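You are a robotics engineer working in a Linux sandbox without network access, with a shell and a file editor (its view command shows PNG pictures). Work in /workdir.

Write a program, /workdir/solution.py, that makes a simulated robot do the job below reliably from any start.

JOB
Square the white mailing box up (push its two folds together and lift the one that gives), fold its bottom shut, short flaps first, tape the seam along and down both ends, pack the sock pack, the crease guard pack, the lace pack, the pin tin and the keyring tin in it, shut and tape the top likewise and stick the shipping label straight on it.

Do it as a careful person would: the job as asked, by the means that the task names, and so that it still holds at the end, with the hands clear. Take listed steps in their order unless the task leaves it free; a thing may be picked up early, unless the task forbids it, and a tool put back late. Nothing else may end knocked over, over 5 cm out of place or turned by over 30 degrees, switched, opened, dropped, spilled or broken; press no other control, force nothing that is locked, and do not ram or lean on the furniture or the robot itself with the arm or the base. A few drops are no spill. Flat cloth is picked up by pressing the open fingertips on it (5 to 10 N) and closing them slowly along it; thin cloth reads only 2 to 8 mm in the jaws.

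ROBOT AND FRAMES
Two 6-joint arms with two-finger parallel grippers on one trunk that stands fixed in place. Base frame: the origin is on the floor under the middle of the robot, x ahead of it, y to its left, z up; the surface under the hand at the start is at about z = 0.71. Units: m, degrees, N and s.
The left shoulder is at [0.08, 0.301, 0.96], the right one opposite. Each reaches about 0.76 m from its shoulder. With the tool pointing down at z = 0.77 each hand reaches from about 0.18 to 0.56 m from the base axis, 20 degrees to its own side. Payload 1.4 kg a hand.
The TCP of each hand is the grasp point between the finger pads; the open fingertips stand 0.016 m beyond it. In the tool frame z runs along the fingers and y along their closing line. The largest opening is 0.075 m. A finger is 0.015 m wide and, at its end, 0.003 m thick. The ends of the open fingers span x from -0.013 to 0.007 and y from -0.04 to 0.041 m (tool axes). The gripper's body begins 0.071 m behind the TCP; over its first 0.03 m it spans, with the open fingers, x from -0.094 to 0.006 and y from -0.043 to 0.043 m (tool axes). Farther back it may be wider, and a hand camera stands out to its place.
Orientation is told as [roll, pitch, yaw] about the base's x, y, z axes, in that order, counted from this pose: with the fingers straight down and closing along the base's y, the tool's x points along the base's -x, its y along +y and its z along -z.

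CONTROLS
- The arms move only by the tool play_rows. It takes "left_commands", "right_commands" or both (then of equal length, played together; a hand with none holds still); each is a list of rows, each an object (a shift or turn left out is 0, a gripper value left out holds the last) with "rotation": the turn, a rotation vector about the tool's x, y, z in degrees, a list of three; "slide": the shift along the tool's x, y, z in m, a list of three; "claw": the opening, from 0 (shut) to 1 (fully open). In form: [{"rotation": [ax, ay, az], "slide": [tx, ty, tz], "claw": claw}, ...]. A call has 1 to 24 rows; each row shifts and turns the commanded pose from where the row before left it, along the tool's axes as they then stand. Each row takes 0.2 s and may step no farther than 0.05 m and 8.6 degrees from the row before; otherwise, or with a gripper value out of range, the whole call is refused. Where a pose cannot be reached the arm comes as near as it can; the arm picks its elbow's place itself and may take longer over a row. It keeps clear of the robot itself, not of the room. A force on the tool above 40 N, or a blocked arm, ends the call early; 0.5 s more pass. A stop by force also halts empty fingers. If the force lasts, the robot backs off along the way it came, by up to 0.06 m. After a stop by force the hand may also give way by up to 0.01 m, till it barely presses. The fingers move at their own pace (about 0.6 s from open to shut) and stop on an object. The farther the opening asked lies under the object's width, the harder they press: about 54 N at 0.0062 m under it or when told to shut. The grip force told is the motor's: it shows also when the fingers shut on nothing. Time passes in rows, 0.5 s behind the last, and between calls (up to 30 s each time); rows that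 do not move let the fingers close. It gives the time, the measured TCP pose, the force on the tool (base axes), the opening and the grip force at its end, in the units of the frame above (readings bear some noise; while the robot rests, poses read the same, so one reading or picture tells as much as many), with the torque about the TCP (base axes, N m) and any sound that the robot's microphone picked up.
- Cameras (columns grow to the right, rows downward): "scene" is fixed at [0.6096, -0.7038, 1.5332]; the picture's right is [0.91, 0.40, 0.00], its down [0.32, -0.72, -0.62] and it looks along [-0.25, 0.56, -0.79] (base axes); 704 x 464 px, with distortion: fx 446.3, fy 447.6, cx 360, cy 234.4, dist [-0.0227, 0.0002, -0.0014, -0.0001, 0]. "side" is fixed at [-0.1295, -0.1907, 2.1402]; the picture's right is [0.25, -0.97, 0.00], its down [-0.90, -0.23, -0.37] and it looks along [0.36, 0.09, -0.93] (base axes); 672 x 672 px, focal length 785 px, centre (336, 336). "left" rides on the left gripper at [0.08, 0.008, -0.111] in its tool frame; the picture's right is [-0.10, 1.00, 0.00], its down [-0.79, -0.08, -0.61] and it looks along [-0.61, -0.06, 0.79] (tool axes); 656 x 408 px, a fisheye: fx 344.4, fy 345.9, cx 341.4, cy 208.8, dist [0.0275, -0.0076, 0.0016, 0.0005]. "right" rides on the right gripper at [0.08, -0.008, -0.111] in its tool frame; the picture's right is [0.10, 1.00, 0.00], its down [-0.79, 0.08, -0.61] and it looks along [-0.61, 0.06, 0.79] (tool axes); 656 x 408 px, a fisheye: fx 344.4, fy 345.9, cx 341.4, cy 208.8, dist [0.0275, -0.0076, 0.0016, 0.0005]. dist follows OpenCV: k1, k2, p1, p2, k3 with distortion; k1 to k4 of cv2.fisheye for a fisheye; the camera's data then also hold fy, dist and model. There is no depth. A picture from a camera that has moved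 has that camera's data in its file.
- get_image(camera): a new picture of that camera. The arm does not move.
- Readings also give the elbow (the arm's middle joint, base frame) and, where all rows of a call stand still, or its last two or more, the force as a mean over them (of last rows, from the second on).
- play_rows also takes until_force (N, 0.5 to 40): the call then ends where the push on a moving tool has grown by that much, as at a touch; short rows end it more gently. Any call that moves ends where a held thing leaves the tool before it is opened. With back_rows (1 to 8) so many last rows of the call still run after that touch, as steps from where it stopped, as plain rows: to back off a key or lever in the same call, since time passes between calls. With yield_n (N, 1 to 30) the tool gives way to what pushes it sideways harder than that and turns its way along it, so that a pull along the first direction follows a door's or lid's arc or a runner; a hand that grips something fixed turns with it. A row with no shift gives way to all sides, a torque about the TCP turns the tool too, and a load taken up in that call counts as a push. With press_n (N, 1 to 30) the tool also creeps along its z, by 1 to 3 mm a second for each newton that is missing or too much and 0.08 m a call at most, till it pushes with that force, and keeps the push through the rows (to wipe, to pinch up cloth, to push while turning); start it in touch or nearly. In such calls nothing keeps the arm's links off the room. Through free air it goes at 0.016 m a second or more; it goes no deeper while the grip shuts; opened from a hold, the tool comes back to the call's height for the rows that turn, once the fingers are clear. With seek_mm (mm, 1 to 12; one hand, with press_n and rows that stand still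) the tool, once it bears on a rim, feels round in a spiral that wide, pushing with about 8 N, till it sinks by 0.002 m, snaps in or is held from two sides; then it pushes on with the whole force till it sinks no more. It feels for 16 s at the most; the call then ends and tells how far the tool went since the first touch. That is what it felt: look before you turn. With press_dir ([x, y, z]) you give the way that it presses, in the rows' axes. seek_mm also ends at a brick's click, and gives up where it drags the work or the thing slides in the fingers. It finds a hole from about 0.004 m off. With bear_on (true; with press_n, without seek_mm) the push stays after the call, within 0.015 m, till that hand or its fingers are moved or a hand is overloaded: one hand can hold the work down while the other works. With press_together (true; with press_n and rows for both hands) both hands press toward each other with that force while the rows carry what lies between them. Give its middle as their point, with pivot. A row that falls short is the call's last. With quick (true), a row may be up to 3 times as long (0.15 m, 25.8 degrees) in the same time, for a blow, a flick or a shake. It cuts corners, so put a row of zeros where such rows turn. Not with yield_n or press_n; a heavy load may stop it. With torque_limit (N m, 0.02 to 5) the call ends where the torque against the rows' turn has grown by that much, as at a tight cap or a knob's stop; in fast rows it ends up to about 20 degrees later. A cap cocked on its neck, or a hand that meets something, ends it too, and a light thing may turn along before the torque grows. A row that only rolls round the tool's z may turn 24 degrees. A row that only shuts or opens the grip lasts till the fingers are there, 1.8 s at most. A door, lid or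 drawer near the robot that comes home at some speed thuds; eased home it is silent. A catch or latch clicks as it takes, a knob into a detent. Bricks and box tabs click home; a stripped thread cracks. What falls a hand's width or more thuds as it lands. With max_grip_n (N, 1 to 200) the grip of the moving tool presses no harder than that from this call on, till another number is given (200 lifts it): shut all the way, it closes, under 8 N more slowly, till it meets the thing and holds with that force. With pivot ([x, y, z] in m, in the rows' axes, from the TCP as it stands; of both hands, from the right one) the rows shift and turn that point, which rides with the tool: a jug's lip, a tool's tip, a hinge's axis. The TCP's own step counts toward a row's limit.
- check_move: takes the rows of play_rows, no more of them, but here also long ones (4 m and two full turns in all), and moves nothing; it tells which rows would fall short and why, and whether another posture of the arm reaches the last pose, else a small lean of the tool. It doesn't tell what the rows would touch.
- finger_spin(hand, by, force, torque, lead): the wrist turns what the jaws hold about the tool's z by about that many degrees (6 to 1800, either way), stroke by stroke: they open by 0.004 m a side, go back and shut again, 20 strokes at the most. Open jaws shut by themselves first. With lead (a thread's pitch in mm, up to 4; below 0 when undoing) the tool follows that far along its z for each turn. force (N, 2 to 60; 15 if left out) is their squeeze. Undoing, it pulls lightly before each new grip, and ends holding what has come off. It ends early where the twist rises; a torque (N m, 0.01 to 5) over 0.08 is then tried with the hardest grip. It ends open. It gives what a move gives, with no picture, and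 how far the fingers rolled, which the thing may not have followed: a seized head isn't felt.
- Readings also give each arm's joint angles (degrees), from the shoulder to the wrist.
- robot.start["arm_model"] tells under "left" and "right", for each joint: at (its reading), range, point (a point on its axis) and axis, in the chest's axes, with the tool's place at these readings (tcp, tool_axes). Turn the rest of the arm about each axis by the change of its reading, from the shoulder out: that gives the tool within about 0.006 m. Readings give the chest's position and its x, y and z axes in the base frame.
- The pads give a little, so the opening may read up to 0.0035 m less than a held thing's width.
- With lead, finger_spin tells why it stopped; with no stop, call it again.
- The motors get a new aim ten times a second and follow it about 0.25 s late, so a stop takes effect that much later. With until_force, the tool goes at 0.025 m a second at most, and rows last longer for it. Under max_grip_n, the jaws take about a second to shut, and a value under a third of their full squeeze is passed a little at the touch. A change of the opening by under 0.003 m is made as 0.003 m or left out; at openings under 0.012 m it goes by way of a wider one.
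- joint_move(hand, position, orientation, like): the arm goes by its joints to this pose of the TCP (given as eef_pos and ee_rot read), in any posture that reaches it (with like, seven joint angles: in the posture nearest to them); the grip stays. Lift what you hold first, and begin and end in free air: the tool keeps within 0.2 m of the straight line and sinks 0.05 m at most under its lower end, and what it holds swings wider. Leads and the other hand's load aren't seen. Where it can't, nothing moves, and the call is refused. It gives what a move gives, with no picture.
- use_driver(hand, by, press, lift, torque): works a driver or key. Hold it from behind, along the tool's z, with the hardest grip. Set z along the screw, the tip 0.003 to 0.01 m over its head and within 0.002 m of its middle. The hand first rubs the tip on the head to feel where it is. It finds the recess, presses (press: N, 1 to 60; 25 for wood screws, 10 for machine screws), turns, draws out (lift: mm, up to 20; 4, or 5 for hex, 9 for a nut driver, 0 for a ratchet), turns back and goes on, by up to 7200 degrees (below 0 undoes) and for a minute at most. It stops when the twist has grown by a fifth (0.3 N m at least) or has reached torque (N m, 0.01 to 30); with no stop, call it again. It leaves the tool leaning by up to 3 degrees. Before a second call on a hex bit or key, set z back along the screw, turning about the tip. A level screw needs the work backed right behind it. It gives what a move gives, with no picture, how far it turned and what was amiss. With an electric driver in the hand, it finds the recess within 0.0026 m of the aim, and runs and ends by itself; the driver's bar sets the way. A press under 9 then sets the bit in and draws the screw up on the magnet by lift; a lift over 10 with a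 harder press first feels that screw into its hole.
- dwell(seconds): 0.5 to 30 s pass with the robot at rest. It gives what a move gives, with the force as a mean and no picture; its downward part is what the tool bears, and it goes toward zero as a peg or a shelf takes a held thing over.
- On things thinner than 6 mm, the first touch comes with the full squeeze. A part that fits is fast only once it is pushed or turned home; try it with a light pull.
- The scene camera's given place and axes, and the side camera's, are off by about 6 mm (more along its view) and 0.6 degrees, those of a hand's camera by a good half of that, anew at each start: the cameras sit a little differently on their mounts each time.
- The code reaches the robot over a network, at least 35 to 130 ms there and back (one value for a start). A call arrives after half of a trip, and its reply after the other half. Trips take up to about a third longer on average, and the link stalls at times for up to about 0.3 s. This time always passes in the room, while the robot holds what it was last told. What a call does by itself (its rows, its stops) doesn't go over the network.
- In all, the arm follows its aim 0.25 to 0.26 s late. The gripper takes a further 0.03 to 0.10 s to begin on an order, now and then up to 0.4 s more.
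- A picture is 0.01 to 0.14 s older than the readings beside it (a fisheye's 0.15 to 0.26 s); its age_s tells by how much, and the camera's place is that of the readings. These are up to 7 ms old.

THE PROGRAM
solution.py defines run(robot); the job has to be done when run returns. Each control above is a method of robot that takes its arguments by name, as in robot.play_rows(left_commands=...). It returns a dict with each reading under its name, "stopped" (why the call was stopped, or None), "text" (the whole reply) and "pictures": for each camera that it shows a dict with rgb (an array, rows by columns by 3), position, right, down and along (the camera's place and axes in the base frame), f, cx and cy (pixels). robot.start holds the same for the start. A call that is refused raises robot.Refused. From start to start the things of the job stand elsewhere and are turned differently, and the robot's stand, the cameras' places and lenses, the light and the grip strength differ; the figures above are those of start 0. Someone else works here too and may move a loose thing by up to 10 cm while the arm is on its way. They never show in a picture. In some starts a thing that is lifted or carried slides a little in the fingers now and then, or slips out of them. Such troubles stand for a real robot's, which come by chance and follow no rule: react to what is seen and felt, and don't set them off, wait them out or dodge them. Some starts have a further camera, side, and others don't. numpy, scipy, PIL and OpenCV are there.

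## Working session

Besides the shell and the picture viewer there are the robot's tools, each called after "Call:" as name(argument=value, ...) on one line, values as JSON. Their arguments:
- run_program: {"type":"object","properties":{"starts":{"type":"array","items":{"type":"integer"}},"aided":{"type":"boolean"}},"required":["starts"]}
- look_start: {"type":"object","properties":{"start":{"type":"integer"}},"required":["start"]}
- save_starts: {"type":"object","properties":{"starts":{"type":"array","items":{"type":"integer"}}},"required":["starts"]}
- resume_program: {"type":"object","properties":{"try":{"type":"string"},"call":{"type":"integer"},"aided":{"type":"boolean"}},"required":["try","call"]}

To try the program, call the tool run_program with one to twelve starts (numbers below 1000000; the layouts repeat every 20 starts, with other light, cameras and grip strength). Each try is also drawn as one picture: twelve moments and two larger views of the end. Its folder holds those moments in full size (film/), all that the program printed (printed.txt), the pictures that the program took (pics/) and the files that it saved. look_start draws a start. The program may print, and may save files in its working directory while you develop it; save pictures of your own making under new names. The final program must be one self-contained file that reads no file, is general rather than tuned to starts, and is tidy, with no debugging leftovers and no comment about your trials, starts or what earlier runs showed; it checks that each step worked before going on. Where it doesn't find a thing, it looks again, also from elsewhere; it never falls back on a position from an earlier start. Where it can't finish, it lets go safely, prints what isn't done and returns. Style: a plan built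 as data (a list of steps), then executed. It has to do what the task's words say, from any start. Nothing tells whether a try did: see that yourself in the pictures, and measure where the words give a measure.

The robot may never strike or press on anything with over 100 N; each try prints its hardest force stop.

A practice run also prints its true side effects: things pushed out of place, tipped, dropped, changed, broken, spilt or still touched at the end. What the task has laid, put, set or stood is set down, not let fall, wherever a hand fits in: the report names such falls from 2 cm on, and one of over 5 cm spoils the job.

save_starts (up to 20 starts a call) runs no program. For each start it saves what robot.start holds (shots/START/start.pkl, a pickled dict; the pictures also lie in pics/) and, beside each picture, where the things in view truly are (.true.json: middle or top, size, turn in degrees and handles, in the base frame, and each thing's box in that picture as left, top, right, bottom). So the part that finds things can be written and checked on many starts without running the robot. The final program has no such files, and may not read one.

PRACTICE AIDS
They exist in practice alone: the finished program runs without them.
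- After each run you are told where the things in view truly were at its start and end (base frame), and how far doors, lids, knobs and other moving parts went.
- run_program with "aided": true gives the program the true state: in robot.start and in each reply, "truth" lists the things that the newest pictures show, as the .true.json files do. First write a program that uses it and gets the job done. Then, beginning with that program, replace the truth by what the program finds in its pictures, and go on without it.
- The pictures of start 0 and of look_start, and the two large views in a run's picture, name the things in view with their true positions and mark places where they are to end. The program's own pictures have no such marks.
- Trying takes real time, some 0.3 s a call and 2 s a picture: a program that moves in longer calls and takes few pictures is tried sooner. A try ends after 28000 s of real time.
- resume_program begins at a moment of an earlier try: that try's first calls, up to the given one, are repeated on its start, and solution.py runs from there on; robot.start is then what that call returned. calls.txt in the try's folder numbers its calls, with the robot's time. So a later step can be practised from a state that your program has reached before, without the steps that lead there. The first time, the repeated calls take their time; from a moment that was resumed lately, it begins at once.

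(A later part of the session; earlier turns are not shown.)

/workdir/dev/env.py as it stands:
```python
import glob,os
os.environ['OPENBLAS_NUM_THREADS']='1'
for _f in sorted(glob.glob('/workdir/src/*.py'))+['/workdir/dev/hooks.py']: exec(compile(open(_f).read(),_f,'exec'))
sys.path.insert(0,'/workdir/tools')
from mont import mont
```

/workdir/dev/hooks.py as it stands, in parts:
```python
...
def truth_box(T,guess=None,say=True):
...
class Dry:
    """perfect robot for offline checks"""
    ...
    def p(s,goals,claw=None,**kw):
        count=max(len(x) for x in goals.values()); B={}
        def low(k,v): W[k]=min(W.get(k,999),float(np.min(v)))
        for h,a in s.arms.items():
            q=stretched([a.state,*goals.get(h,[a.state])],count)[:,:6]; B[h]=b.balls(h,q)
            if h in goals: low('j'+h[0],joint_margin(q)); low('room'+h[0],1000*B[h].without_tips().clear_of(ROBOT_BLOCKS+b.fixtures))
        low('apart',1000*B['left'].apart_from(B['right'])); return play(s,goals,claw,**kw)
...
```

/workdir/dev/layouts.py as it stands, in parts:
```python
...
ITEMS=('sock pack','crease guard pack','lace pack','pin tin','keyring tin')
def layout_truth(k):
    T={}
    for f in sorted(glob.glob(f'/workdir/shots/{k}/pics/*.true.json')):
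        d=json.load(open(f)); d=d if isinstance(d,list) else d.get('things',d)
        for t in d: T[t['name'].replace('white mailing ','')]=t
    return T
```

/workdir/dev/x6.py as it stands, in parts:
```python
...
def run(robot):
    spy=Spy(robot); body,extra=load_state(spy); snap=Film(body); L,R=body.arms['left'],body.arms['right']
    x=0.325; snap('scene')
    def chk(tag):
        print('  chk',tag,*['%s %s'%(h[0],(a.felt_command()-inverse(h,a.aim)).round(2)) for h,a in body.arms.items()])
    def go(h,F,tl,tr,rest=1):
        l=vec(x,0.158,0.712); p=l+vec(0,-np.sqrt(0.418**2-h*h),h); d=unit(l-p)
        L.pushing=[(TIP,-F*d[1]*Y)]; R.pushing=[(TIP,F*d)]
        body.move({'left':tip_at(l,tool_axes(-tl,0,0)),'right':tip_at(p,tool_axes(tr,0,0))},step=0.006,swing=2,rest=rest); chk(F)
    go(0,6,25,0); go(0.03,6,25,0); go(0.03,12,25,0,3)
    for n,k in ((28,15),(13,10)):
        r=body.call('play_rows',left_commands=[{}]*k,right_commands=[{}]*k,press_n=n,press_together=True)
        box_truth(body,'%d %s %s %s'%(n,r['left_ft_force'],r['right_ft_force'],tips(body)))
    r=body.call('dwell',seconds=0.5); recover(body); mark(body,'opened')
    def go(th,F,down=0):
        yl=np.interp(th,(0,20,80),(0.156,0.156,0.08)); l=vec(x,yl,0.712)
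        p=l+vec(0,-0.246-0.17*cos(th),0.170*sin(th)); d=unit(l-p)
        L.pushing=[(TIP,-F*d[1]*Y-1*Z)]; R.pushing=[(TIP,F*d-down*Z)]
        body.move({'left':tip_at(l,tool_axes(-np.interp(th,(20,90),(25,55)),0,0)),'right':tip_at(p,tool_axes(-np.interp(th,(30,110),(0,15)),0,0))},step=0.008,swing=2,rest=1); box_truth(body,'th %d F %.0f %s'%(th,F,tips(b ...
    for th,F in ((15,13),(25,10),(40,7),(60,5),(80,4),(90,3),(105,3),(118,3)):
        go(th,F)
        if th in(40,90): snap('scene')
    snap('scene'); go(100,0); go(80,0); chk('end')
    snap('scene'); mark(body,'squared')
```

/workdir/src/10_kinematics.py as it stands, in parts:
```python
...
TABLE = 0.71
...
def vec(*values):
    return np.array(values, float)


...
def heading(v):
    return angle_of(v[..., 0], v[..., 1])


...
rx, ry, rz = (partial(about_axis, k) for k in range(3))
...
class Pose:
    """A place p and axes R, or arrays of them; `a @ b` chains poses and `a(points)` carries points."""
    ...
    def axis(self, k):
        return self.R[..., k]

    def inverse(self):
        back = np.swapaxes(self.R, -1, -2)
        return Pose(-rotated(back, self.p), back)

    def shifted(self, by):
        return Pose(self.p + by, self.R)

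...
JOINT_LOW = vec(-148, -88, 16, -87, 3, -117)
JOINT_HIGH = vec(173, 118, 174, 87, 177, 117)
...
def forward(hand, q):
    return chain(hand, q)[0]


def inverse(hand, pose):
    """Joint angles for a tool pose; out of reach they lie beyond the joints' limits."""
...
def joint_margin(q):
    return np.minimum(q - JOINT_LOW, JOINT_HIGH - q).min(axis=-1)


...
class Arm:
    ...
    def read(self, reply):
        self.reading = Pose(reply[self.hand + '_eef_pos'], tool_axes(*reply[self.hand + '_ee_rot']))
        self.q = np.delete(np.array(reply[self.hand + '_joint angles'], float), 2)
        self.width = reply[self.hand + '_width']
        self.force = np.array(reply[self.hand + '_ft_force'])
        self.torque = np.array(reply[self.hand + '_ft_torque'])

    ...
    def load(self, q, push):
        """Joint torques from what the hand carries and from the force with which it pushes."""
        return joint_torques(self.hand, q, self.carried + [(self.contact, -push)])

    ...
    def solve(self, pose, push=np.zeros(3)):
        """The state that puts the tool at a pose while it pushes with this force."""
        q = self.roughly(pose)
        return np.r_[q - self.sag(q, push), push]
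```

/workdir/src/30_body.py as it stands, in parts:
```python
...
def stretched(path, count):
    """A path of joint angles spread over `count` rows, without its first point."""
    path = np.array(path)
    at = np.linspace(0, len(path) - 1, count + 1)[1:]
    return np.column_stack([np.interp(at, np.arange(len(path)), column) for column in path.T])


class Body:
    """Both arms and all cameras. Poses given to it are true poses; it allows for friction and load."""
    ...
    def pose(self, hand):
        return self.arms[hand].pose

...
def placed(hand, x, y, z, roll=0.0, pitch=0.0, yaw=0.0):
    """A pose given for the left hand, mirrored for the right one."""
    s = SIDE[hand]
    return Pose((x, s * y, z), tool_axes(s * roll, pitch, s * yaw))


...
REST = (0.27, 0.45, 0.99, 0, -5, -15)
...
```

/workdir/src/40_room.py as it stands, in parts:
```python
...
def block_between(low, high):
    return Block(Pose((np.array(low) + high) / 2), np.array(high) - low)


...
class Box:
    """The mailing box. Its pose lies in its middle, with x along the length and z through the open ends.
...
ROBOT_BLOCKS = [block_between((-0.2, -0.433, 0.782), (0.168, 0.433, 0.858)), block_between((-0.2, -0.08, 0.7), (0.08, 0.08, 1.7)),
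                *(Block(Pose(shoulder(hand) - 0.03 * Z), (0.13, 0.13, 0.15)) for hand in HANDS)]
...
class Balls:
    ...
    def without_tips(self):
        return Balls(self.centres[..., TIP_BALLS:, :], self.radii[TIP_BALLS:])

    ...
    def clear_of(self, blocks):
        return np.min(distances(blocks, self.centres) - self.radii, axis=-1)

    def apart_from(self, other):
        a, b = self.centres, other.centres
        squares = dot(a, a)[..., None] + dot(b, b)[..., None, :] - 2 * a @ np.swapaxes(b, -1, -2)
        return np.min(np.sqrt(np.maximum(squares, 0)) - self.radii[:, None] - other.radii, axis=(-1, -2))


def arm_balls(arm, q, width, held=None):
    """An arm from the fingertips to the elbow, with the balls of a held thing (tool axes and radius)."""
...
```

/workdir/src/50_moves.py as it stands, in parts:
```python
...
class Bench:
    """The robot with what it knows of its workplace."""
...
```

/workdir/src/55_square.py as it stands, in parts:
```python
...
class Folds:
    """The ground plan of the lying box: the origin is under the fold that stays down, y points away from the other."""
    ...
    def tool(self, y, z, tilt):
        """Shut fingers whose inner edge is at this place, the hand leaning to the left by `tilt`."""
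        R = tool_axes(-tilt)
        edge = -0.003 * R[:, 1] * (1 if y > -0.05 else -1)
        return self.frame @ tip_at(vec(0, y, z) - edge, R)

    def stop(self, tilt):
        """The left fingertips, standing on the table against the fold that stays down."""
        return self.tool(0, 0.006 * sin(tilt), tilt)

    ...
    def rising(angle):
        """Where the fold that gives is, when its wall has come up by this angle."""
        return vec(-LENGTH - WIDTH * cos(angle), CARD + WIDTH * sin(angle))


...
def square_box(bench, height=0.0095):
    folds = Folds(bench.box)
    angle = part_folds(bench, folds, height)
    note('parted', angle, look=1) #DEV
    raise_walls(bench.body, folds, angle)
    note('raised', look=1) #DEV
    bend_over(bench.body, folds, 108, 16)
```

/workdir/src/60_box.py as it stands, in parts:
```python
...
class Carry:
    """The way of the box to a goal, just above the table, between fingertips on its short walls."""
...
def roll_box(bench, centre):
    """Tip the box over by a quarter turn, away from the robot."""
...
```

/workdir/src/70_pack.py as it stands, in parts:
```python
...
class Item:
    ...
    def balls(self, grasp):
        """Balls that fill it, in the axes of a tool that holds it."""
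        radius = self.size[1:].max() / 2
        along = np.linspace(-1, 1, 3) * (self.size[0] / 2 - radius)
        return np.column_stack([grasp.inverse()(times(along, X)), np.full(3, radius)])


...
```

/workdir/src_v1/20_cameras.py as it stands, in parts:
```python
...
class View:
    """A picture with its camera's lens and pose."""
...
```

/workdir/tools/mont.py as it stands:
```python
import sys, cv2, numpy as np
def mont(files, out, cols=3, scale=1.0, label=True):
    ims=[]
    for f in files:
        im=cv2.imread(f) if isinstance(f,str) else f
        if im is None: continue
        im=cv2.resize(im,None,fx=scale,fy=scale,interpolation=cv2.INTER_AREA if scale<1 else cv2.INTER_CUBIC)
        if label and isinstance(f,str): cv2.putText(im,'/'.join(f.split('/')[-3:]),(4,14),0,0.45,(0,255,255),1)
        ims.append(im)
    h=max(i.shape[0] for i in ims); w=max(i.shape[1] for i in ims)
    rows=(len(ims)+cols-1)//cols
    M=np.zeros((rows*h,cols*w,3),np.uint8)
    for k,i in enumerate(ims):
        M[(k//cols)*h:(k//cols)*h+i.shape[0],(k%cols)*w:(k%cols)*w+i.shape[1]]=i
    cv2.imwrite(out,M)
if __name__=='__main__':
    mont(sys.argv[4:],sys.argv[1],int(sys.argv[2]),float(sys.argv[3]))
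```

View /workdir/view/a.png

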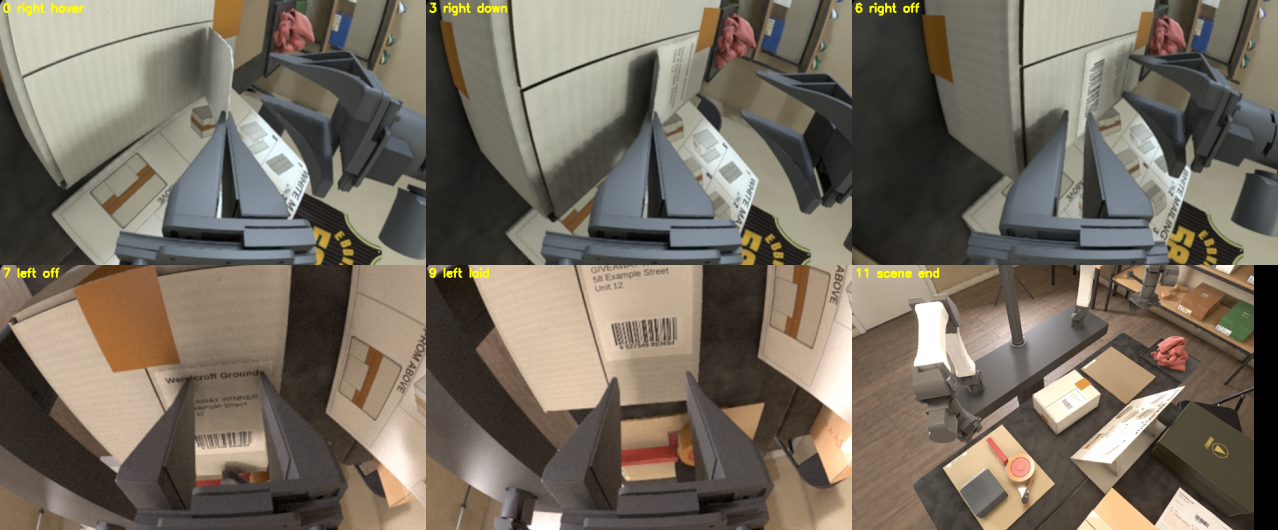

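```bash
cd /workdir
cat dev/layouts.py; cat src/20_cameras.py; sed -n 1,30p src/10_kinematics.py
```

```text
import json,glob
ITEMS=('sock pack','crease guard pack','lace pack','pin tin','keyring tin')
def layout_truth(k):
    T={}
    for f in sorted(glob.glob(f'/workdir/shots/{k}/pics/*.true.json')):
        d=json.load(open(f)); d=d if isinstance(d,list) else d.get('things',d)
        for t in d: T[t['name'].replace('white mailing ','')]=t
    return T


# ---------------------------------------------------------------- cameras

GRIPPER_OUTLINE = {
    'left': [(238, 160), (256, 170), (260, 330), (415, 315), (410, 160), (426, 145), (500, 215), (575, 305),
             (540, 408), (140, 408), (108, 315), (170, 240)],
    'right': [(255, 145), (272, 160), (268, 305), (410, 322), (408, 170), (424, 165), (490, 230), (552, 315),
              (530, 408), (150, 408), (112, 305), (180, 225)]}


class View:
    """A picture with its camera's lens and pose."""

    def __init__(self, name, data):
        self.name = name
        self.rgb = np.ascontiguousarray(data['rgb'])
        u, _, vt = np.linalg.svd(np.column_stack([data['right'], data['down'], data['along']]))
        self.pose = Pose(data['position'], u @ vt)
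        self.focal = vec(data['f'], data.get('fy', data['f']))
        self.centre = vec(data['cx'], data['cy'])
        self.dist = np.array(data.get('dist', np.zeros(5)), float)
        self.fisheye = data.get('model') == 'fisheye'
        self.size = vec(*self.rgb.shape[1::-1])

    def pixels(self, local):
        x, y, z = local[..., 0], local[..., 1], local[..., 2]
        k = self.dist
        if self.fisheye:
            r = np.hypot(x, y) + 1e-9
            t = np.arctan2(r, z)
            t2 = np.minimum(t * t, 2.5)
            gain = t * (1 + t2 * (k[0] + t2 * (k[1] + t2 * (k[2] + t2 * k[3])))) / r
            u, v = x * gain, y * gain
        else:
            z = np.maximum(z, 1e-3)
            x, y = x / z, y / z
            r2 = np.minimum(x * x + y * y, 2.5)
            gain = 1 + r2 * (k[0] + r2 * (k[1] + r2 * k[4]))
            u = x * gain + 2 * k[2] * x * y + k[3] * (r2 + 2 * x * x)
            v = y * gain + k[2] * (r2 + 2 * y * y) + 2 * k[3] * x * y
        return np.stack([u, v], axis=-1) * self.focal + self.centre

    def project(self, points):
        return self.pixels((np.asarray(points) - self.pose.p) @ self.pose.R)

    def bearings(self, pixels):
        """Unit rays through pixels, in the camera's axes."""
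        want = (np.asarray(pixels, float) - self.centre) / self.focal
        guess = want.copy()
        for _ in range(8):
            r = np.linalg.norm(guess, axis=-1, keepdims=True) + 1e-9
            rays = np.concatenate([guess * np.sin(r) / r, np.cos(r)] if self.fisheye else [guess, np.ones_like(r)], axis=-1)
            guess = guess + want - (self.pixels(rays) - self.centre) / self.focal
        return unit(rays)

    def on_level(self, pixels, height):
        rays = self.bearings(pixels) @ self.pose.R.T
        return self.pose.p + rays * ((height - self.pose.p[2]) / rays[..., 2:])

    def open_mask(self):
        """255 where the camera's own gripper does not cover the picture."""
        mask = np.full(self.rgb.shape[:2], 255, np.uint8)
        if self.name in GRIPPER_OUTLINE:
            cv2.fillPoly(mask, [np.array(GRIPPER_OUTLINE[self.name], np.int32)], 0)
        return mask


def sample(image, pixels):
    """Bilinear values of an image at an array of pixels; zero outside it."""
    flat = np.asarray(pixels, np.float32).reshape(-1, 2)
    padded = np.concatenate([flat, np.zeros((-len(flat) % 256 or 256, 2), np.float32)]).reshape(-1, 256, 2)
    values = cv2.remap(image, np.clip(padded, -9, 9999), None, cv2.INTER_LINEAR)
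    return values.reshape((-1,) + image.shape[2:])[:len(flat)].reshape(np.shape(pixels)[:-1] + image.shape[2:])


# ---------------------------------------------------------------- self-calibration from pictures of the room

# Per arm: joint offsets, camera shift and turn on its mount, base shift and tilt.
ARM_SPREAD = vec(0.7, 0.4, 0.5, 2, 2, 2, 0.004, 0.004, 0.004, 0.25, 0.25, 0.25, 0.01, 0.003, 0.003, 0.15, 0.3)
ARM_TYPICAL = vec(0, 0.3, 0.2, *np.zeros(13), -0.85)


def features(view):
    grey = cv2.cvtColor(view.rgb, cv2.COLOR_RGB2GRAY)
    grey = (255 * (grey / 255.0) ** 0.7).astype(np.uint8)
    points, marks = cv2.SIFT_create(1000, contrastThreshold=0.02).detectAndCompute(grey, view.open_mask())
    if len(points) < 2:
        return np.zeros((0, 3)), np.zeros((0, 128), np.float32)
    return view.bearings(np.array([p.pt for p in points]) - 0.25), np.sqrt(marks / marks.sum(axis=1, keepdims=True))


def match(a, b, pose_a, pose_b):
    """Indices of features of two pictures that show the same points."""
    nothing = np.zeros(0, int), np.zeros(0, int)
    if min(len(a[0]), len(b[0])) < 12:
        return nothing
    alike = a[1] @ b[1].T
    i, j = np.arange(len(alike)), alike.argmax(axis=1)
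    best, mutual = alike[i, j], alike.argmax(axis=0)[j] == i
    alike[i, j] = 0
    normals = unit(cross(pose_b.p - pose_a.p, a[0] @ pose_a.R.T) + 1e-9)
    keep = mutual & (1 - best < 0.64 * (1 - alike.max(axis=1)))
    keep &= np.abs(np.sum(normals * (b[0][j] @ pose_b.R.T), axis=1)) < 0.2
    i, j = i[keep], j[keep]
    if len(i) < 12:
        return nothing
    _, good = cv2.findEssentialMat(a[0][i, :2] / a[0][i, 2:], b[0][j, :2] / b[0][j, 2:], np.eye(3), cv2.RANSAC, 0.99, 0.004, 200)
    if good is None or good.sum() < 10:
        return nothing
    return i[good.ravel() > 0], j[good.ravel() > 0]


def link_features(views):
    """For each sighting of a point seen three times or more: its picture, its point and its bearing."""
    found = [features(view) for view in views]
    first = np.cumsum([0] + [len(f[0]) for f in found])
    pairs = [np.array(match(found[a], found[b], views[a].pose, views[b].pose)) + [[first[a]], [first[b]]]
             for a in range(len(views)) for b in range(a)]
    i, j = np.hstack(pairs)
    point = connected_components(sparse.coo_matrix((np.ones(len(i)), (i, j)), shape=(first[-1],) * 2), directed=False)[1]
    picture = np.repeat(np.arange(len(views)), np.diff(first))
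    keep = np.bincount(point)[point] >= 3
    return picture[keep], np.unique(point[keep], return_inverse=True)[1], np.vstack([f[0] for f in found])[keep]


def skew(v):
    return np.swapaxes(cross(v[:, None, :], np.eye(3)[None]), 1, 2)


def totals(index, values):
    out = np.zeros((index.max() + 1,) + values.shape[1:])
    np.add.at(out, index, values)
    return out


def bundle_adjust(model, count, picture, point, bearing):
    """Fit `count` parameters to the sightings. model(x) gives camera places, axes and further residuals."""
    x = np.zeros(count)
    places, axes, _ = model(x)
    rays = np.einsum('nij,nj->ni', axes[picture], bearing)
    across = np.eye(3) - rays[:, :, None] * rays[:, None, :]
    world = np.linalg.solve(totals(point, across + 1e-5 * np.eye(3)), totals(
        point, np.einsum('nij,nj->ni', across, places[picture]) + 1e-5 * (places[picture] + rays))[..., None])[..., 0]
    rows = np.broadcast_to(picture[:, None, None] * 6 + np.arange(6)[:, None], (len(point), 6, 3)).ravel()
    columns = np.broadcast_to(point[:, None, None] * 3 + np.arange(3), (len(point), 6, 3)).ravel()
    shape = (6 * len(places), 3 * len(world))
    for step in range(20):
        places, axes, extra = model(x)
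        if step % 5 == 0:
            nudged = [model(x + 1e-3 * e) for e in np.eye(count)]
            slope = np.column_stack([np.hstack([p - places, np.radians(turn_vector(R @ axes.transpose(0, 2, 1)))]).ravel()
                                     for p, R, _ in nudged]) / 1e-3
            extra_slope = np.column_stack([e - extra for _, _, e in nudged]) / 1e-3
        offset = world[point] - places[picture]
        distance = np.linalg.norm(offset, axis=1)
        toward = offset / distance[:, None]
        rays = np.einsum('nij,nj->ni', axes[picture], bearing)
        miss = (toward - rays) * 345
        size = np.linalg.norm(miss, axis=1)
        scale = max(1.0, 30 * 0.7 ** step)
        root = (0.5 / np.hypot(scale, size))[:, None, None]
        by_point = root * (np.eye(3) - toward[:, :, None] * toward[:, None, :]) * (345 / distance)[:, None, None]
        by_camera = np.concatenate([-by_point, root * skew(rays) * 345], axis=2).transpose(0, 2, 1)
        miss = root * miss[..., None]
        normal = totals(point, by_point @ by_point)
        normal += np.eye(3) * (1 + np.trace(normal, axis1=1, axis2=2) * (1e-3 if step < 8 else 1e-5))[:, None, None]
        freedom = np.linalg.inv(normal)
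        pull = totals(point, by_point @ miss)
        coupling = by_camera @ by_point
        W = sparse.csr_matrix((coupling.ravel(), (rows, columns)), shape)
        reduced = sparse.csr_matrix(((coupling @ freedom[point]).ravel(), (rows, columns)), shape)
        own, drive = np.zeros((len(places), 6, 6)), np.zeros((len(places), 6, 1))
        np.add.at(own, picture, by_camera @ by_camera.transpose(0, 2, 1))
        np.add.at(drive, picture, by_camera @ miss)
        S = (sparse.block_diag(list(own)) - reduced @ W.T).toarray()
        change = -np.linalg.solve(slope.T @ S @ slope + extra_slope.T @ extra_slope,
                                  slope.T @ (drive.ravel() - reduced @ pull.ravel()) + extra_slope.T @ extra)
        world -= (freedom @ (pull + (W.T @ (slope @ change)).reshape(-1, 3, 1)))[..., 0]
        x += change
    return x, size < 2, world


def calibrate(arms, shots):
    """Fit both arms' offsets, bases and camera mounts to `shots`: (view, link angles, pose read) each."""
    views = [view for view, _, _ in shots]
    told = {}
    for hand in HANDS:
        mounts = [reading.inverse() @ view.pose for view, _, reading in shots if view.name == hand]
        told[hand] = Pose(np.mean([m.p for m in mounts], axis=0), Rotation.from_matrix([m.R for m in mounts]).mean().as_matrix())

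    def unpack(x):
        parts = {}
        for hand, v in zip(HANDS, x.reshape(2, -1) * ARM_SPREAD + ARM_TYPICAL):
            base = Pose().turned(turn((*v[15:], 0)), shoulder(hand)).shifted(v[12:15])
            parts[hand] = v[:6], base, Pose(told[hand].p + v[6:9], turn(v[9:12]) @ told[hand].R)
        return parts

    def model(x):
        parts = unpack(x)
        tools = [parts[view.name][1] @ forward(view.name, q + parts[view.name][0]) for view, q, _ in shots]
        cameras = [tool @ parts[view.name][2] for tool, view in zip(tools, views)]
        astray = [(tool.p - reading.p) / 0.01 for tool, (_, _, reading) in zip(tools, shots)]
        return np.array([c.p for c in cameras]), np.array([c.R for c in cameras]), np.concatenate([x, *astray])

    picture, point, bearing = link_features(views)
    if len(picture) < 300:
        raise Failed('the hand cameras show too little to calibrate the arms')
    x, fits, _ = bundle_adjust(model, 2 * len(ARM_SPREAD), picture, point, bearing)
    for hand, (offsets, base, mount) in unpack(x).items():
        arms[hand].offsets, arms[hand].base, arms[hand].mount = offsets, base, mount
    for view, place, axes in zip(views, *model(x)[:2]):
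        view.pose = Pose(place, axes)
    return fits
from functools import partial
from typing import NamedTuple

import cv2
import numpy as np
import scipy.sparse as sparse
from scipy.optimize import least_squares
from scipy.sparse.csgraph import connected_components
from scipy.spatial.transform import Rotation

cv2.setNumThreads(1)

# ---------------------------------------------------------------- geometry (m, degrees)

TABLE = 0.71
X, Y, Z = np.eye(3)
HANDS = ('left', 'right')
SIDE = {'left': 1.0, 'right': -1.0}
OTHER = {'left': 'right', 'right': 'left'}


class Failed(Exception):
    """A step did not reach its aim."""


def vec(*values):
    return np.array(values, float)


def unit(v):
```

```bash
cd /workdir && cat > dev/l1.py <<'E'
exec(open('/workdir/dev/env.py').read()); exec(open('/workdir/dev/layouts.py').read())
f=lambda t:'%.3f %6.3f %4.0f'%(*t['centre'][:2],t['yaw']) if t else ' '*17
print('k  flatcentre(x,y,yaw)| card              | prize             | tan               | label             | gun  ')
for k in range(20):
    T=layout_truth(k); b=truth_box(T,say=False)
    print('%2d'%k,'%.3f %6.3f %4.0f'%(*b.pose.p[:2],heading(b.pose.axis(0))),'|',*[f(T.get(n))+' |' for n in('mailing box leaflet','prize board','tan work board','shipping label','red tape gun')])
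print(T.keys()); print(T['mailing box leaflet'],T['label feeder'],T['tan work board'],T['prize board'])
ims=[cv2.imread(glob.glob(f'shots/{k}/pics/*scene.png')[0]) for k in (1,3,5,7,9,12,14,15,18)]
mont([cv2.resize(i,(704,464)) for i in ims],'view/a.png',3,0.62)
print([ (k,list(pickle.load(open(f'shots/{k}/start.pkl','rb'))['pictures'])[-1]) for k in range(20)])
E
python3 dev/l1.py
```

```text
k  flatcentre(x,y,yaw)| card              | prize             | tan               | label             | gun  
 0 0.335 -0.050   90 |                   | 0.350  0.325  -90 |                   | 0.370 -0.512  -90 |                   |
 1 0.318 -0.083   75 |                   | 0.334  0.289  -93 |                   | 0.363 -0.593  -88 |                   |
 2 0.300  0.010   84 |                   |                   |                   | 0.370 -0.462  -90 |                   |
 3 0.485 -0.100   90 |                   | 0.475  0.312   95 |                   | 0.520 -0.562  -90 |                   |
 4 0.322 -0.042   92 |                   | 0.350  0.375  -90 |                   | 0.382 -0.465  -88 |                   |
 5 0.340 -0.194   92 |                   | 0.350  0.225  -90 |                   | 0.377 -0.627  -92 |                   |
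 6 0.399  0.060   96 |                   | 0.419  0.427  -94 |                   | 0.483 -0.506  -90 |                   |
 7 0.470 -0.195   93 |                   |                   | 0.504 -0.548  -90 | 0.510 -0.620  -90 | 0.502 -0.473    0 |
 8 0.350 -0.012   98 |                   |                   |                   | 0.370 -0.507  -86 |                   |
 9 0.424 -0.046   78 |                   | 0.418  0.390   -3 | 0.470 -0.407  -94 | 0.470 -0.479  -94 | 0.474 -0.332   -4 |
10 0.374 -0.141   85 |                   |                   |                   | 0.425 -0.643  -92 |                   |
11 0.470 -0.046   98 |                   |                   |                   | 0.537 -0.521  -83 |                   |
12 0.246  0.057  100 |                   | 0.300  0.425  -90 |                   | 0.311 -0.440  -90 |                   |
13 0.366 -0.182   91 |                   | 0.337  0.229  -86 |                   | 0.382 -0.624  -85 |                   |
14 0.285 -0.076   84 |                   | 0.350  0.275  -90 |                   | 0.361 -0.589  -89 |                   |
15 0.419 -0.123   80 |                   |                   |                   | 0.467 -0.559  -96 |                   |
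16 0.335  0.000   90 |                   | 0.350  0.375  -90 | 0.365 -0.390  -90 | 0.370 -0.462  -90 | 0.363 -0.315    0 |
17 0.489 -0.007   96 |                   | 0.500  0.375  -90 | 0.526 -0.393  -95 | 0.524 -0.465  -95 | 0.531 -0.318   -5 |
18 0.385  0.050   90 |                   | 0.400  0.425  -90 |                   | 0.420 -0.412  -90 |                   |
19 0.385  0.050   90 |                   |                   |                   | 0.420 -0.412  -90 |                   |
dict_keys(['box', 'sock pack', 'box inside', 'crease guard pack', 'lace pack', 'pin tin', 'keyring tin', 'shipping label', 'box back bottom flap', 'box back wall', 'box front bottom flap', 'box back top flap', 'box left bottom flap', 'box left wall', 'box front top flap', 'box left top flap'])Traceback (most recent call last):
  File "/workdir/dev/l1.py", line 7, in <module>
    print(T.keys()); print(T['mailing box leaflet'],T['label feeder'],T['tan work board'],T['prize board'])
                           ~^^^^^^^^^^^^^^^^^^^^^^^
KeyError: 'mailing box leaflet'
```

View /workdir/view/a.png

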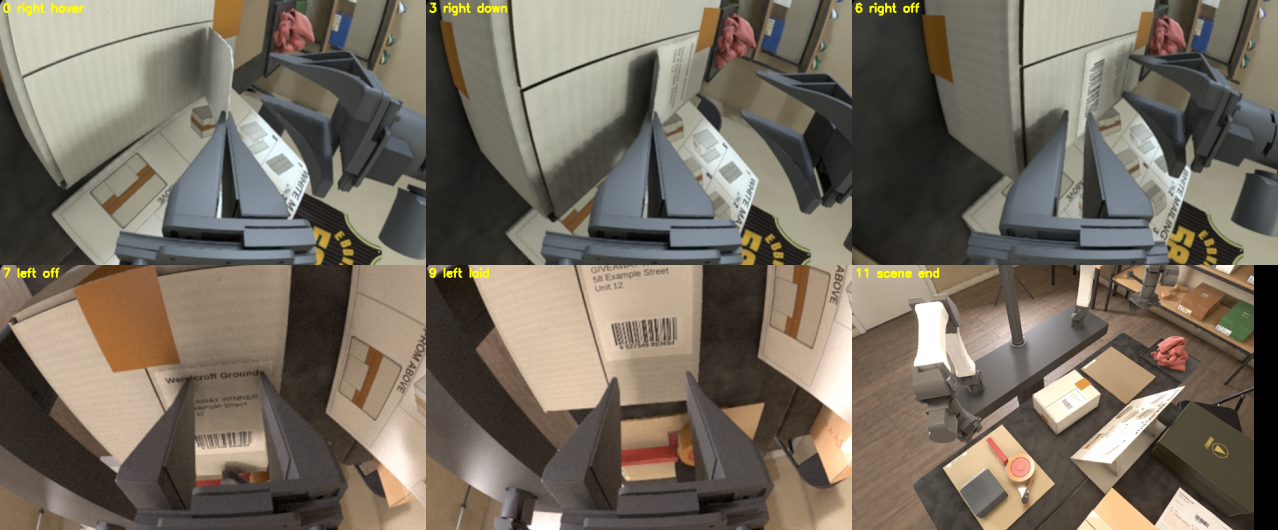

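```bash
cd /workdir && sed -i "/^print(T.keys())/d; /^for k in range(20):/,+2d" dev/l1.py && python3 dev/l1.py
```

```text
k  flatcentre(x,y,yaw)| card              | prize             | tan               | label             | gun  
[(0, 'side'), (1, 'side'), (2, 'side'), (3, 'side'), (4, 'side'), (5, 'side'), (6, 'side'), (7, 'side'), (8, 'side'), (9, 'side'), (10, 'side'), (11, 'side'), (12, 'side'), (13, 'side'), (14, 'side'), (15, 'side'), (16, 'side'), (17, 'side'), (18, 'side'), (19, 'side')]
```

View /workdir/view/a.png

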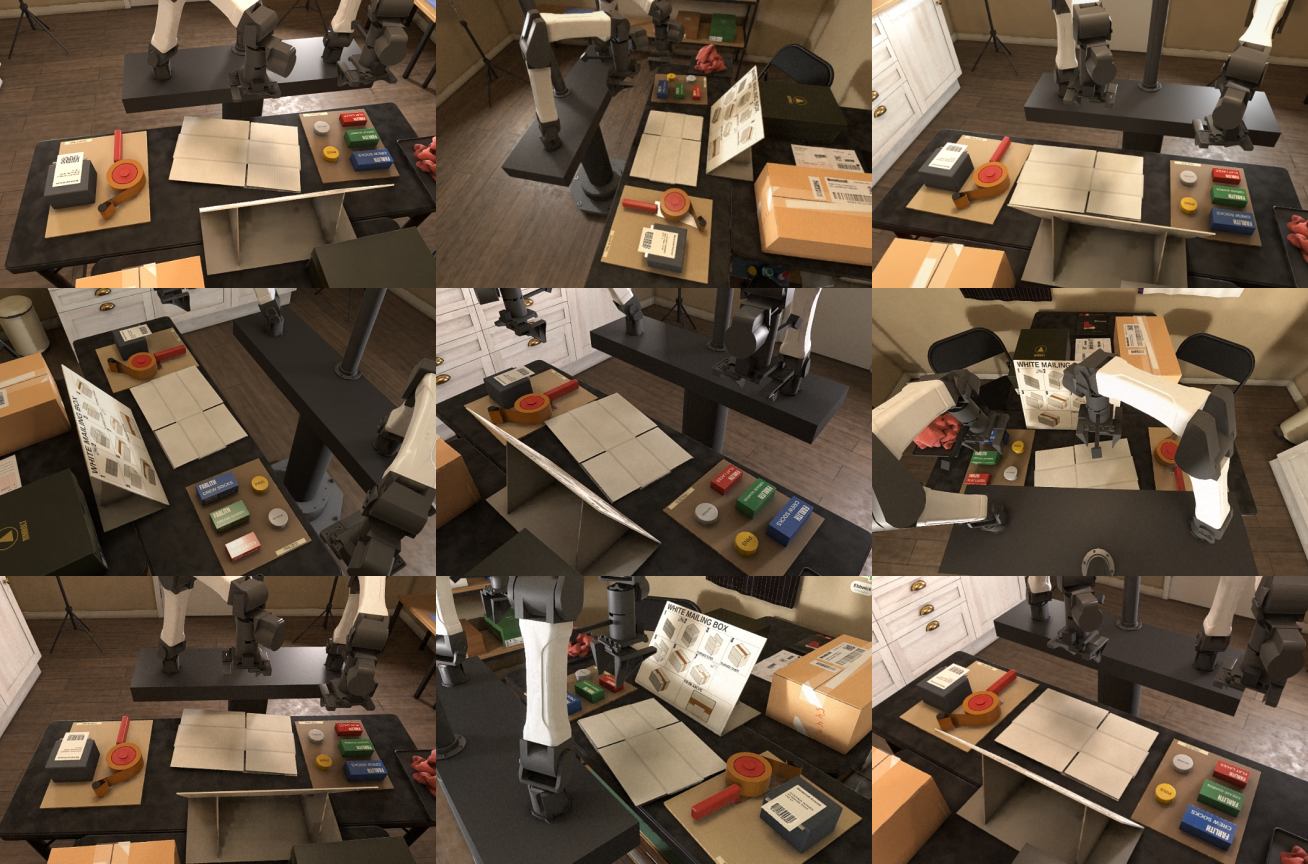

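```bash
cd /workdir && df -h . | tail -1; du -sh runs state shots; cat tools/build.py tools/p tools/m; sed -n 30,95p src/10_kinematics.py
```

```text
/dev/vda        252G  3.4G   78G   5% /
1.8G	runs
16M	state
114M	shots
import sys,glob
parts=[open(f).read() for f in sorted(glob.glob('/workdir/src/*.py'))]
for f in sys.argv[1:]: parts.append(open('/workdir/dev/'+f).read())
open('/workdir/solution.py','w').write(''.join(parts)); compile(''.join(parts),'s','exec')
#!/bin/bash
# print latest run's output
d=$(ls -d /workdir/runs/*|tail -1); n=$(basename $d | cut -d_ -f1)
for x in /workdir/runs/${n}_*; do echo "# $x"; cut -c1-${W:-230} $x/printed.txt; done
#!/usr/bin/env python3
# marks of the latest run(s) with their true call numbers
import glob,re,sys,os
ds=sorted(glob.glob('/workdir/runs/*')); n=sys.argv[1] if len(sys.argv)>1 else os.path.basename(ds[-1])[:3]
for d in ds:
    if os.path.basename(d).startswith(n):
        C=[(int(l.split()[0]),float(l.split()[1])) for l in open(d+'/calls.txt') if l.split()[0].isdigit() and re.match(r'[\d.]+$',l.split()[1])]
        print(os.path.basename(d),*['%s=%d'%(m[1],min(C,key=lambda c:abs(c[1]-float(m[2])))[0]) for m in re.finditer(r'MARK (\S+) +call \d+ time ([\d.]+)',open(d+'/printed.txt').read())])
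def unit(v):
    return v / np.linalg.norm(v, axis=-1, keepdims=True)


def sin(angle):
    return np.sin(np.radians(angle))


def cos(angle):
    return np.cos(np.radians(angle))


def angle_of(x, y):
    return np.degrees(np.arctan2(y, x))


def heading(v):
    return angle_of(v[..., 0], v[..., 1])


def wrap(angle, period=360.0):
    return (angle + period / 2) % period - period / 2


def triple(*parts):
    """Vectors from their components, any of which may be an array."""
    return np.stack(np.broadcast_arrays(*parts), axis=-1).astype(float)


def times(amount, direction):
    return np.asarray(amount, float)[..., None] * direction


def dot(a, b):
    return np.sum(a * b, axis=-1)


def cross(a, b):
    return a[..., [1, 2, 0]] * b[..., [2, 0, 1]] - a[..., [2, 0, 1]] * b[..., [1, 2, 0]]


def rotated(R, v):
    return (R @ np.asarray(v, float)[..., None])[..., 0]


def about_axis(k, angle):
    i, j = (k + 1) % 3, (k + 2) % 3
    R = np.zeros(np.shape(angle) + (3, 3))
    R[..., k, k] = 1
    R[..., i, i] = R[..., j, j] = cos(angle)
    R[..., j, i] = sin(angle)
    R[..., i, j] = -R[..., j, i]
    return R


rx, ry, rz = (partial(about_axis, k) for k in range(3))


def turn(rotation_vector):
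    return Rotation.from_rotvec(rotation_vector, degrees=True).as_matrix()


def turn_vector(R):
    return Rotation.from_matrix(R).as_rotvec(degrees=True)
```

```bash
cd /workdir && cat > dev/sim.py <<'E'
# offline perfect robot on any layout
exec(open('/workdir/dev/env.py').read()); exec(open('/workdir/dev/layouts.py').read())
import copy
class Nominal:
    offsets=np.zeros(6); base=Pose()
    def __init__(s,h): s.hand=h
W={}
def low(k,v): W[k]=min(W.get(k,999),float(np.min(v)))
def report(): 
    s=' '.join('%s %.0f'%kv for kv in sorted(W.items()) if kv[1]<{'j':8,'k':12,'r':12,'a':15}[kv[0][0]]); W.clear(); return s
_play=Body.play; _commands=Body.commands; CUR={}
def play(s,goals,claw=None,**kw):
    b=CUR['b']; count=max(len(x) for x in goals.values()); B={}
    for h,a in s.arms.items():
        q=stretched([a.state,*goals.get(h,[a.state])],count)[:,:6]; B[h]=b.balls(h,q)
        if h in goals: low('j'+h[0],joint_margin(q)); low('r'+h[0],1000*B[h].without_tips().clear_of(CUR.get('room',lambda:b.fixtures)()))
    low('apart',1000*B['left'].apart_from(B['right'])); return _play(s,goals,claw,**kw)
def commands(s,h,st):
    out=_commands(s,h,st); P=Pose([p.p for p in out],np.array([p.R for p in out]))
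    low('k'+h[0],1000*arm_balls(Nominal(h),inverse(h,P),s.arms[h].width).clear_of(ROBOT_BLOCKS)); return out
Body.play=play; Body.commands=commands
def note(*a,**k): pass
def contacts(*a): pass
def shift_of(T):
    l=np.array(T['shipping label']['centre'][:2])-(.37,-.512); p=np.mean([T[n]['centre'][:2] for n in ITEMS],0)
    return np.round((l+np.clip(p-(.35,.326),l-.04,l+.04))/2/.05)*.05
def new_body(ideal=True):
    start=pickle.load(open('/workdir/shots/0/start.pkl','rb'))
    class R: pass
    r=R(); r.start=start; body=Body(r)
    for h,a in body.arms.items():
        a.mount=a.reading.inverse()@View(h,start['pictures'][h]).pose; a.goal=a.solve(placed(h,*REST))[:6]; a.q=a.goal; a.aim=forward(h,a.goal)
    return body
def empty_bench():
    b=Bench(new_body()); Dry(b); CUR['b']=b; b.fixtures=[block_between((0.16,-1,0.6),(1,1,0.71))]; W.clear(); return b
def flat_box(x,y,yaw): return Box(Pose((x,y,TABLE+.0065),rz(yaw-90)@np.column_stack([Y,Z,X])),178.)
E
cat > dev/t2.py <<'E'
exec(open('/workdir/dev/sim.py').read())
T=layout_truth(0); b0=truth_box(T); print(b0.pose.R)
print([(k,*shift_of(layout_truth(k)).round(2).tolist()) for k in range(20)])
tg=[0]
def tip_gap(body): tg[0]-=0.001; return tg[0]
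class F(Dry):
    def reply(s):
        r=Dry.reply(s); r['left_ft_force']=vec(0,10,0); r['right_ft_force']=vec(0,-10,0); return r
for x in (.30,.335,.38,.43):
  for y in (-.15,-.05,.05):
    o=[]
    for yaw in (75,82,90,97):
        b=empty_bench(); F(b); b.box=flat_box(x,y,yaw)
        try: square_box(b); o.append('%-26s'%report())
        except Failed as e: o.append('%-26s'%str(e)[:25])
    print(x,y,'|'.join(o))
E
python3 dev/t2.py
```

```text
   box [ 0.335 -0.05   0.717] u [0. 1. 0.] w [ 1. -0.  0.] yaw 90.0 corner 178.0 fit mm 0.3/8 B:0,-0,0,0 T:0,0,0,0
[[ 0. -0.  1.]
 [ 1. -0. -0.]
 [ 0.  1.  0.]]
[(0, 0.0, -0.0), (1, -0.0, -0.05), (2, 0.0, 0.05), (3, 0.15, -0.05), (4, 0.0, 0.05), (5, 0.0, -0.1), (6, 0.1, 0.05), (7, 0.15, -0.1), (8, -0.0, 0.05), (9, 0.1, 0.05), (10, 0.05, -0.1), (11, 0.15, -0.0), (12, -0.05, 0.1), (13, -0.0, -0.1), (14, -0.0, -0.05), (15, 0.1, -0.05), (16, 0.0, 0.05), (17, 0.15, 0.05), (18, 0.05, 0.1), (19, 0.05, 0.1)]
0.3 -0.15 kr -33                    |kr -9                     |                          |kl -29                    
0.3 -0.05 the left hand cannot reac |jl 2 kr -10               |                          |kl -19                    
0.3 0.05 the left hand cannot reac |the left hand cannot reac |the left hand cannot reac |jl 1 kl -21               
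0.335 -0.15 jl 1 kr 2                 |                          |                          |kl 6                      
0.335 -0.05 the left hand cannot reac |the left hand cannot reac |                          |kl 12                     
0.335 0.05 the left hand cannot reac |the left hand cannot reac |the left hand cannot reac |jl -0                     
0.38 -0.15 the left hand cannot reac |                          |                          |                          
0.38 -0.05 the left hand cannot reac |the left hand cannot reac |jl 7                      |                          
0.38 0.05 the left hand cannot reac |the left hand cannot reac |the left hand cannot reac |the left hand cannot reac 
0.43 -0.15 the left hand cannot reac |the left hand cannot reac |                          |                          
0.43 -0.05 the left hand cannot reac |the left hand cannot reac |jl 0                      |                          
0.43 0.05 the left hand cannot reac |the left hand cannot reac |the left hand cannot reac |the left hand cannot reac 
```

```bash
cd /workdir && cat > dev/t3.py <<'E'
exec(open('/workdir/dev/sim.py').read())
for x in (.30,.335,.38,.43,.47):
  for y in (-.15,-.05,.05):
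    f=Folds(flat_box(x,y,90)); o=[]
    for P in (f.stop(30).shifted(.05*Z),f.stop(30),f.stop(40),f.stop(52),f.tool(.07,.06,52),f.tool(.17,.15,52)):
        q=inverse('left',P); m=np.minimum(q-JOINT_LOW,JOINT_HIGH-q); o.append('%3.0f(j%d)'%(m.min(),m.argmin()+1))
    o.append('|')
    for P in (f.tool(-.41,.01,0),f.tool(-.41,.06,-35),f.tool(*f.rising(60),-28),f.tool(*f.rising(108),-22),f.tool(*f.rising(135),-22),f.tool(*f.rising(90)+(-.03,.03),-22)):
        q=inverse('right',P); m=np.minimum(q-JOINT_LOW,JOINT_HIGH-q); o.append('%3.0f(j%d)'%(m.min(),m.argmin()+1))
    print(x,y,*o)
print('R1 margins, lying box')
for x in (.30,.335,.38,.43):
  for y in (-.07,.0,.06,.14):
    o=[]
    for yaw in (80,90,100):
        b=empty_bench(); b.box=Box(Pose((x,y,TABLE+.0885),rz(yaw-90)@np.column_stack([Y,Z,X])))
        ms=[]; Carry.run=lambda s,b:ms.append(s.margin); Carry.lower=Carry.let_go=lambda *a:0
        roll_box(b,(max(x,.345),-.03)); o.append('%5.2f'%ms[0])
    print(x,y,*o)
E
python3 dev/t3.py
```

```text
0.3 -0.15  46(j3)  46(j3)  42(j3)  39(j5)  35(j5)  34(j4) |  43(j3)  39(j4)  34(j4)  43(j4)  55(j3)  28(j4)
0.3 -0.05  41(j3)  40(j3)  40(j3)  35(j5)  37(j5)  13(j4) |  42(j3)  46(j3)  45(j4)  47(j4)  55(j4)  35(j4)
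0.3 0.05  44(j3)  44(j3)  48(j3)  39(j5)  29(j4)  -4(j4) |  50(j3)  40(j3)  53(j3)  45(j4)  47(j4)  39(j4)
0.335 -0.15  55(j3)  55(j3)  50(j5)  38(j5)  35(j5)  32(j4) |  52(j3)  36(j4)  33(j4)  40(j4)  52(j4)  26(j4)
0.335 -0.05  50(j3)  50(j3)  47(j5)  35(j5)  37(j5)  12(j4) |  51(j3)  52(j4)  43(j4)  43(j4)  50(j4)  33(j4)
0.335 0.05  53(j3)  53(j3)  48(j5)  38(j5)  26(j4)  -7(j4) |  59(j3)  50(j3)  51(j4)  41(j4)  42(j4)  35(j4)
0.38 -0.15  60(j5)  60(j5)  50(j5)  38(j5)  35(j5)  29(j4) |  57(j4)  31(j4)  29(j4)  36(j4)  46(j4)  23(j4)
0.38 -0.05  57(j5)  57(j5)  47(j5)  35(j5)  36(j5)   8(j4) |  58(j4)  47(j4)  39(j4)  38(j4)  44(j4)  29(j4)
0.38 0.05  49(j4)  57(j5)  48(j5)  38(j5)  22(j4) -13(j4) |  54(j4)  52(j5)  45(j4)  34(j4)  34(j4)  30(j4)
0.43 -0.15  57(j4)  59(j5)  49(j5)  37(j5)  35(j5)  24(j4) |  50(j4)  25(j4)  24(j4)  30(j4)  39(j4)  18(j4)
0.43 -0.05  52(j4)  57(j5)  47(j5)  35(j5)  36(j5)   2(j4) |  50(j4)  40(j4)  33(j4)  30(j4)  35(j4)  22(j4)
0.43 0.05  42(j4)  50(j4)  46(j4)  37(j5)  15(j4) -39(j4) |  46(j4)  52(j4)  38(j4)  23(j4) -20(j3)  22(j4)
0.47 -0.15  49(j4)  55(j4)  49(j5)  37(j5)  35(j5)  17(j4) |  42(j4)  17(j4)  18(j4)  23(j4)  31(j4)  11(j4)
0.47 -0.05  44(j4)  51(j4)  47(j5)  35(j5)  30(j4)  -7(j4) |  42(j4)  33(j4)  26(j4)  21(j4)  23(j4)  15(j4)
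0.47 0.05  35(j4)  42(j4)  38(j4)  29(j4)   6(j4) -52(j4) |  38(j4)  45(j4)  30(j4) -26(j3) -45(j3)  10(j4)
R1 margins, lying box
0.3 -0.07  1.00  0.61  0.90
0.3 0.0 -0.07  0.87  0.41
0.3 0.06  0.29  0.12  0.76
0.3 0.14 -0.28 -0.14  0.81
0.335 -0.07  1.00  0.59  1.00
0.335 0.0  0.62  0.92  0.44
0.335 0.06  0.41  0.63  0.83
0.335 0.14 -0.80  0.27  1.00
0.38 -0.07  0.94  0.87  0.42
0.38 0.0  0.74  0.92  0.50
0.38 0.06  0.68  0.77  0.75
0.38 0.14 -1.68  0.19  1.00
0.43 -0.07  0.84  0.77 -0.54
0.43 0.0  0.51  0.91  0.54
0.43 0.06 -0.22  0.53  0.84
0.43 0.14 -3.09 -0.41  0.61
```

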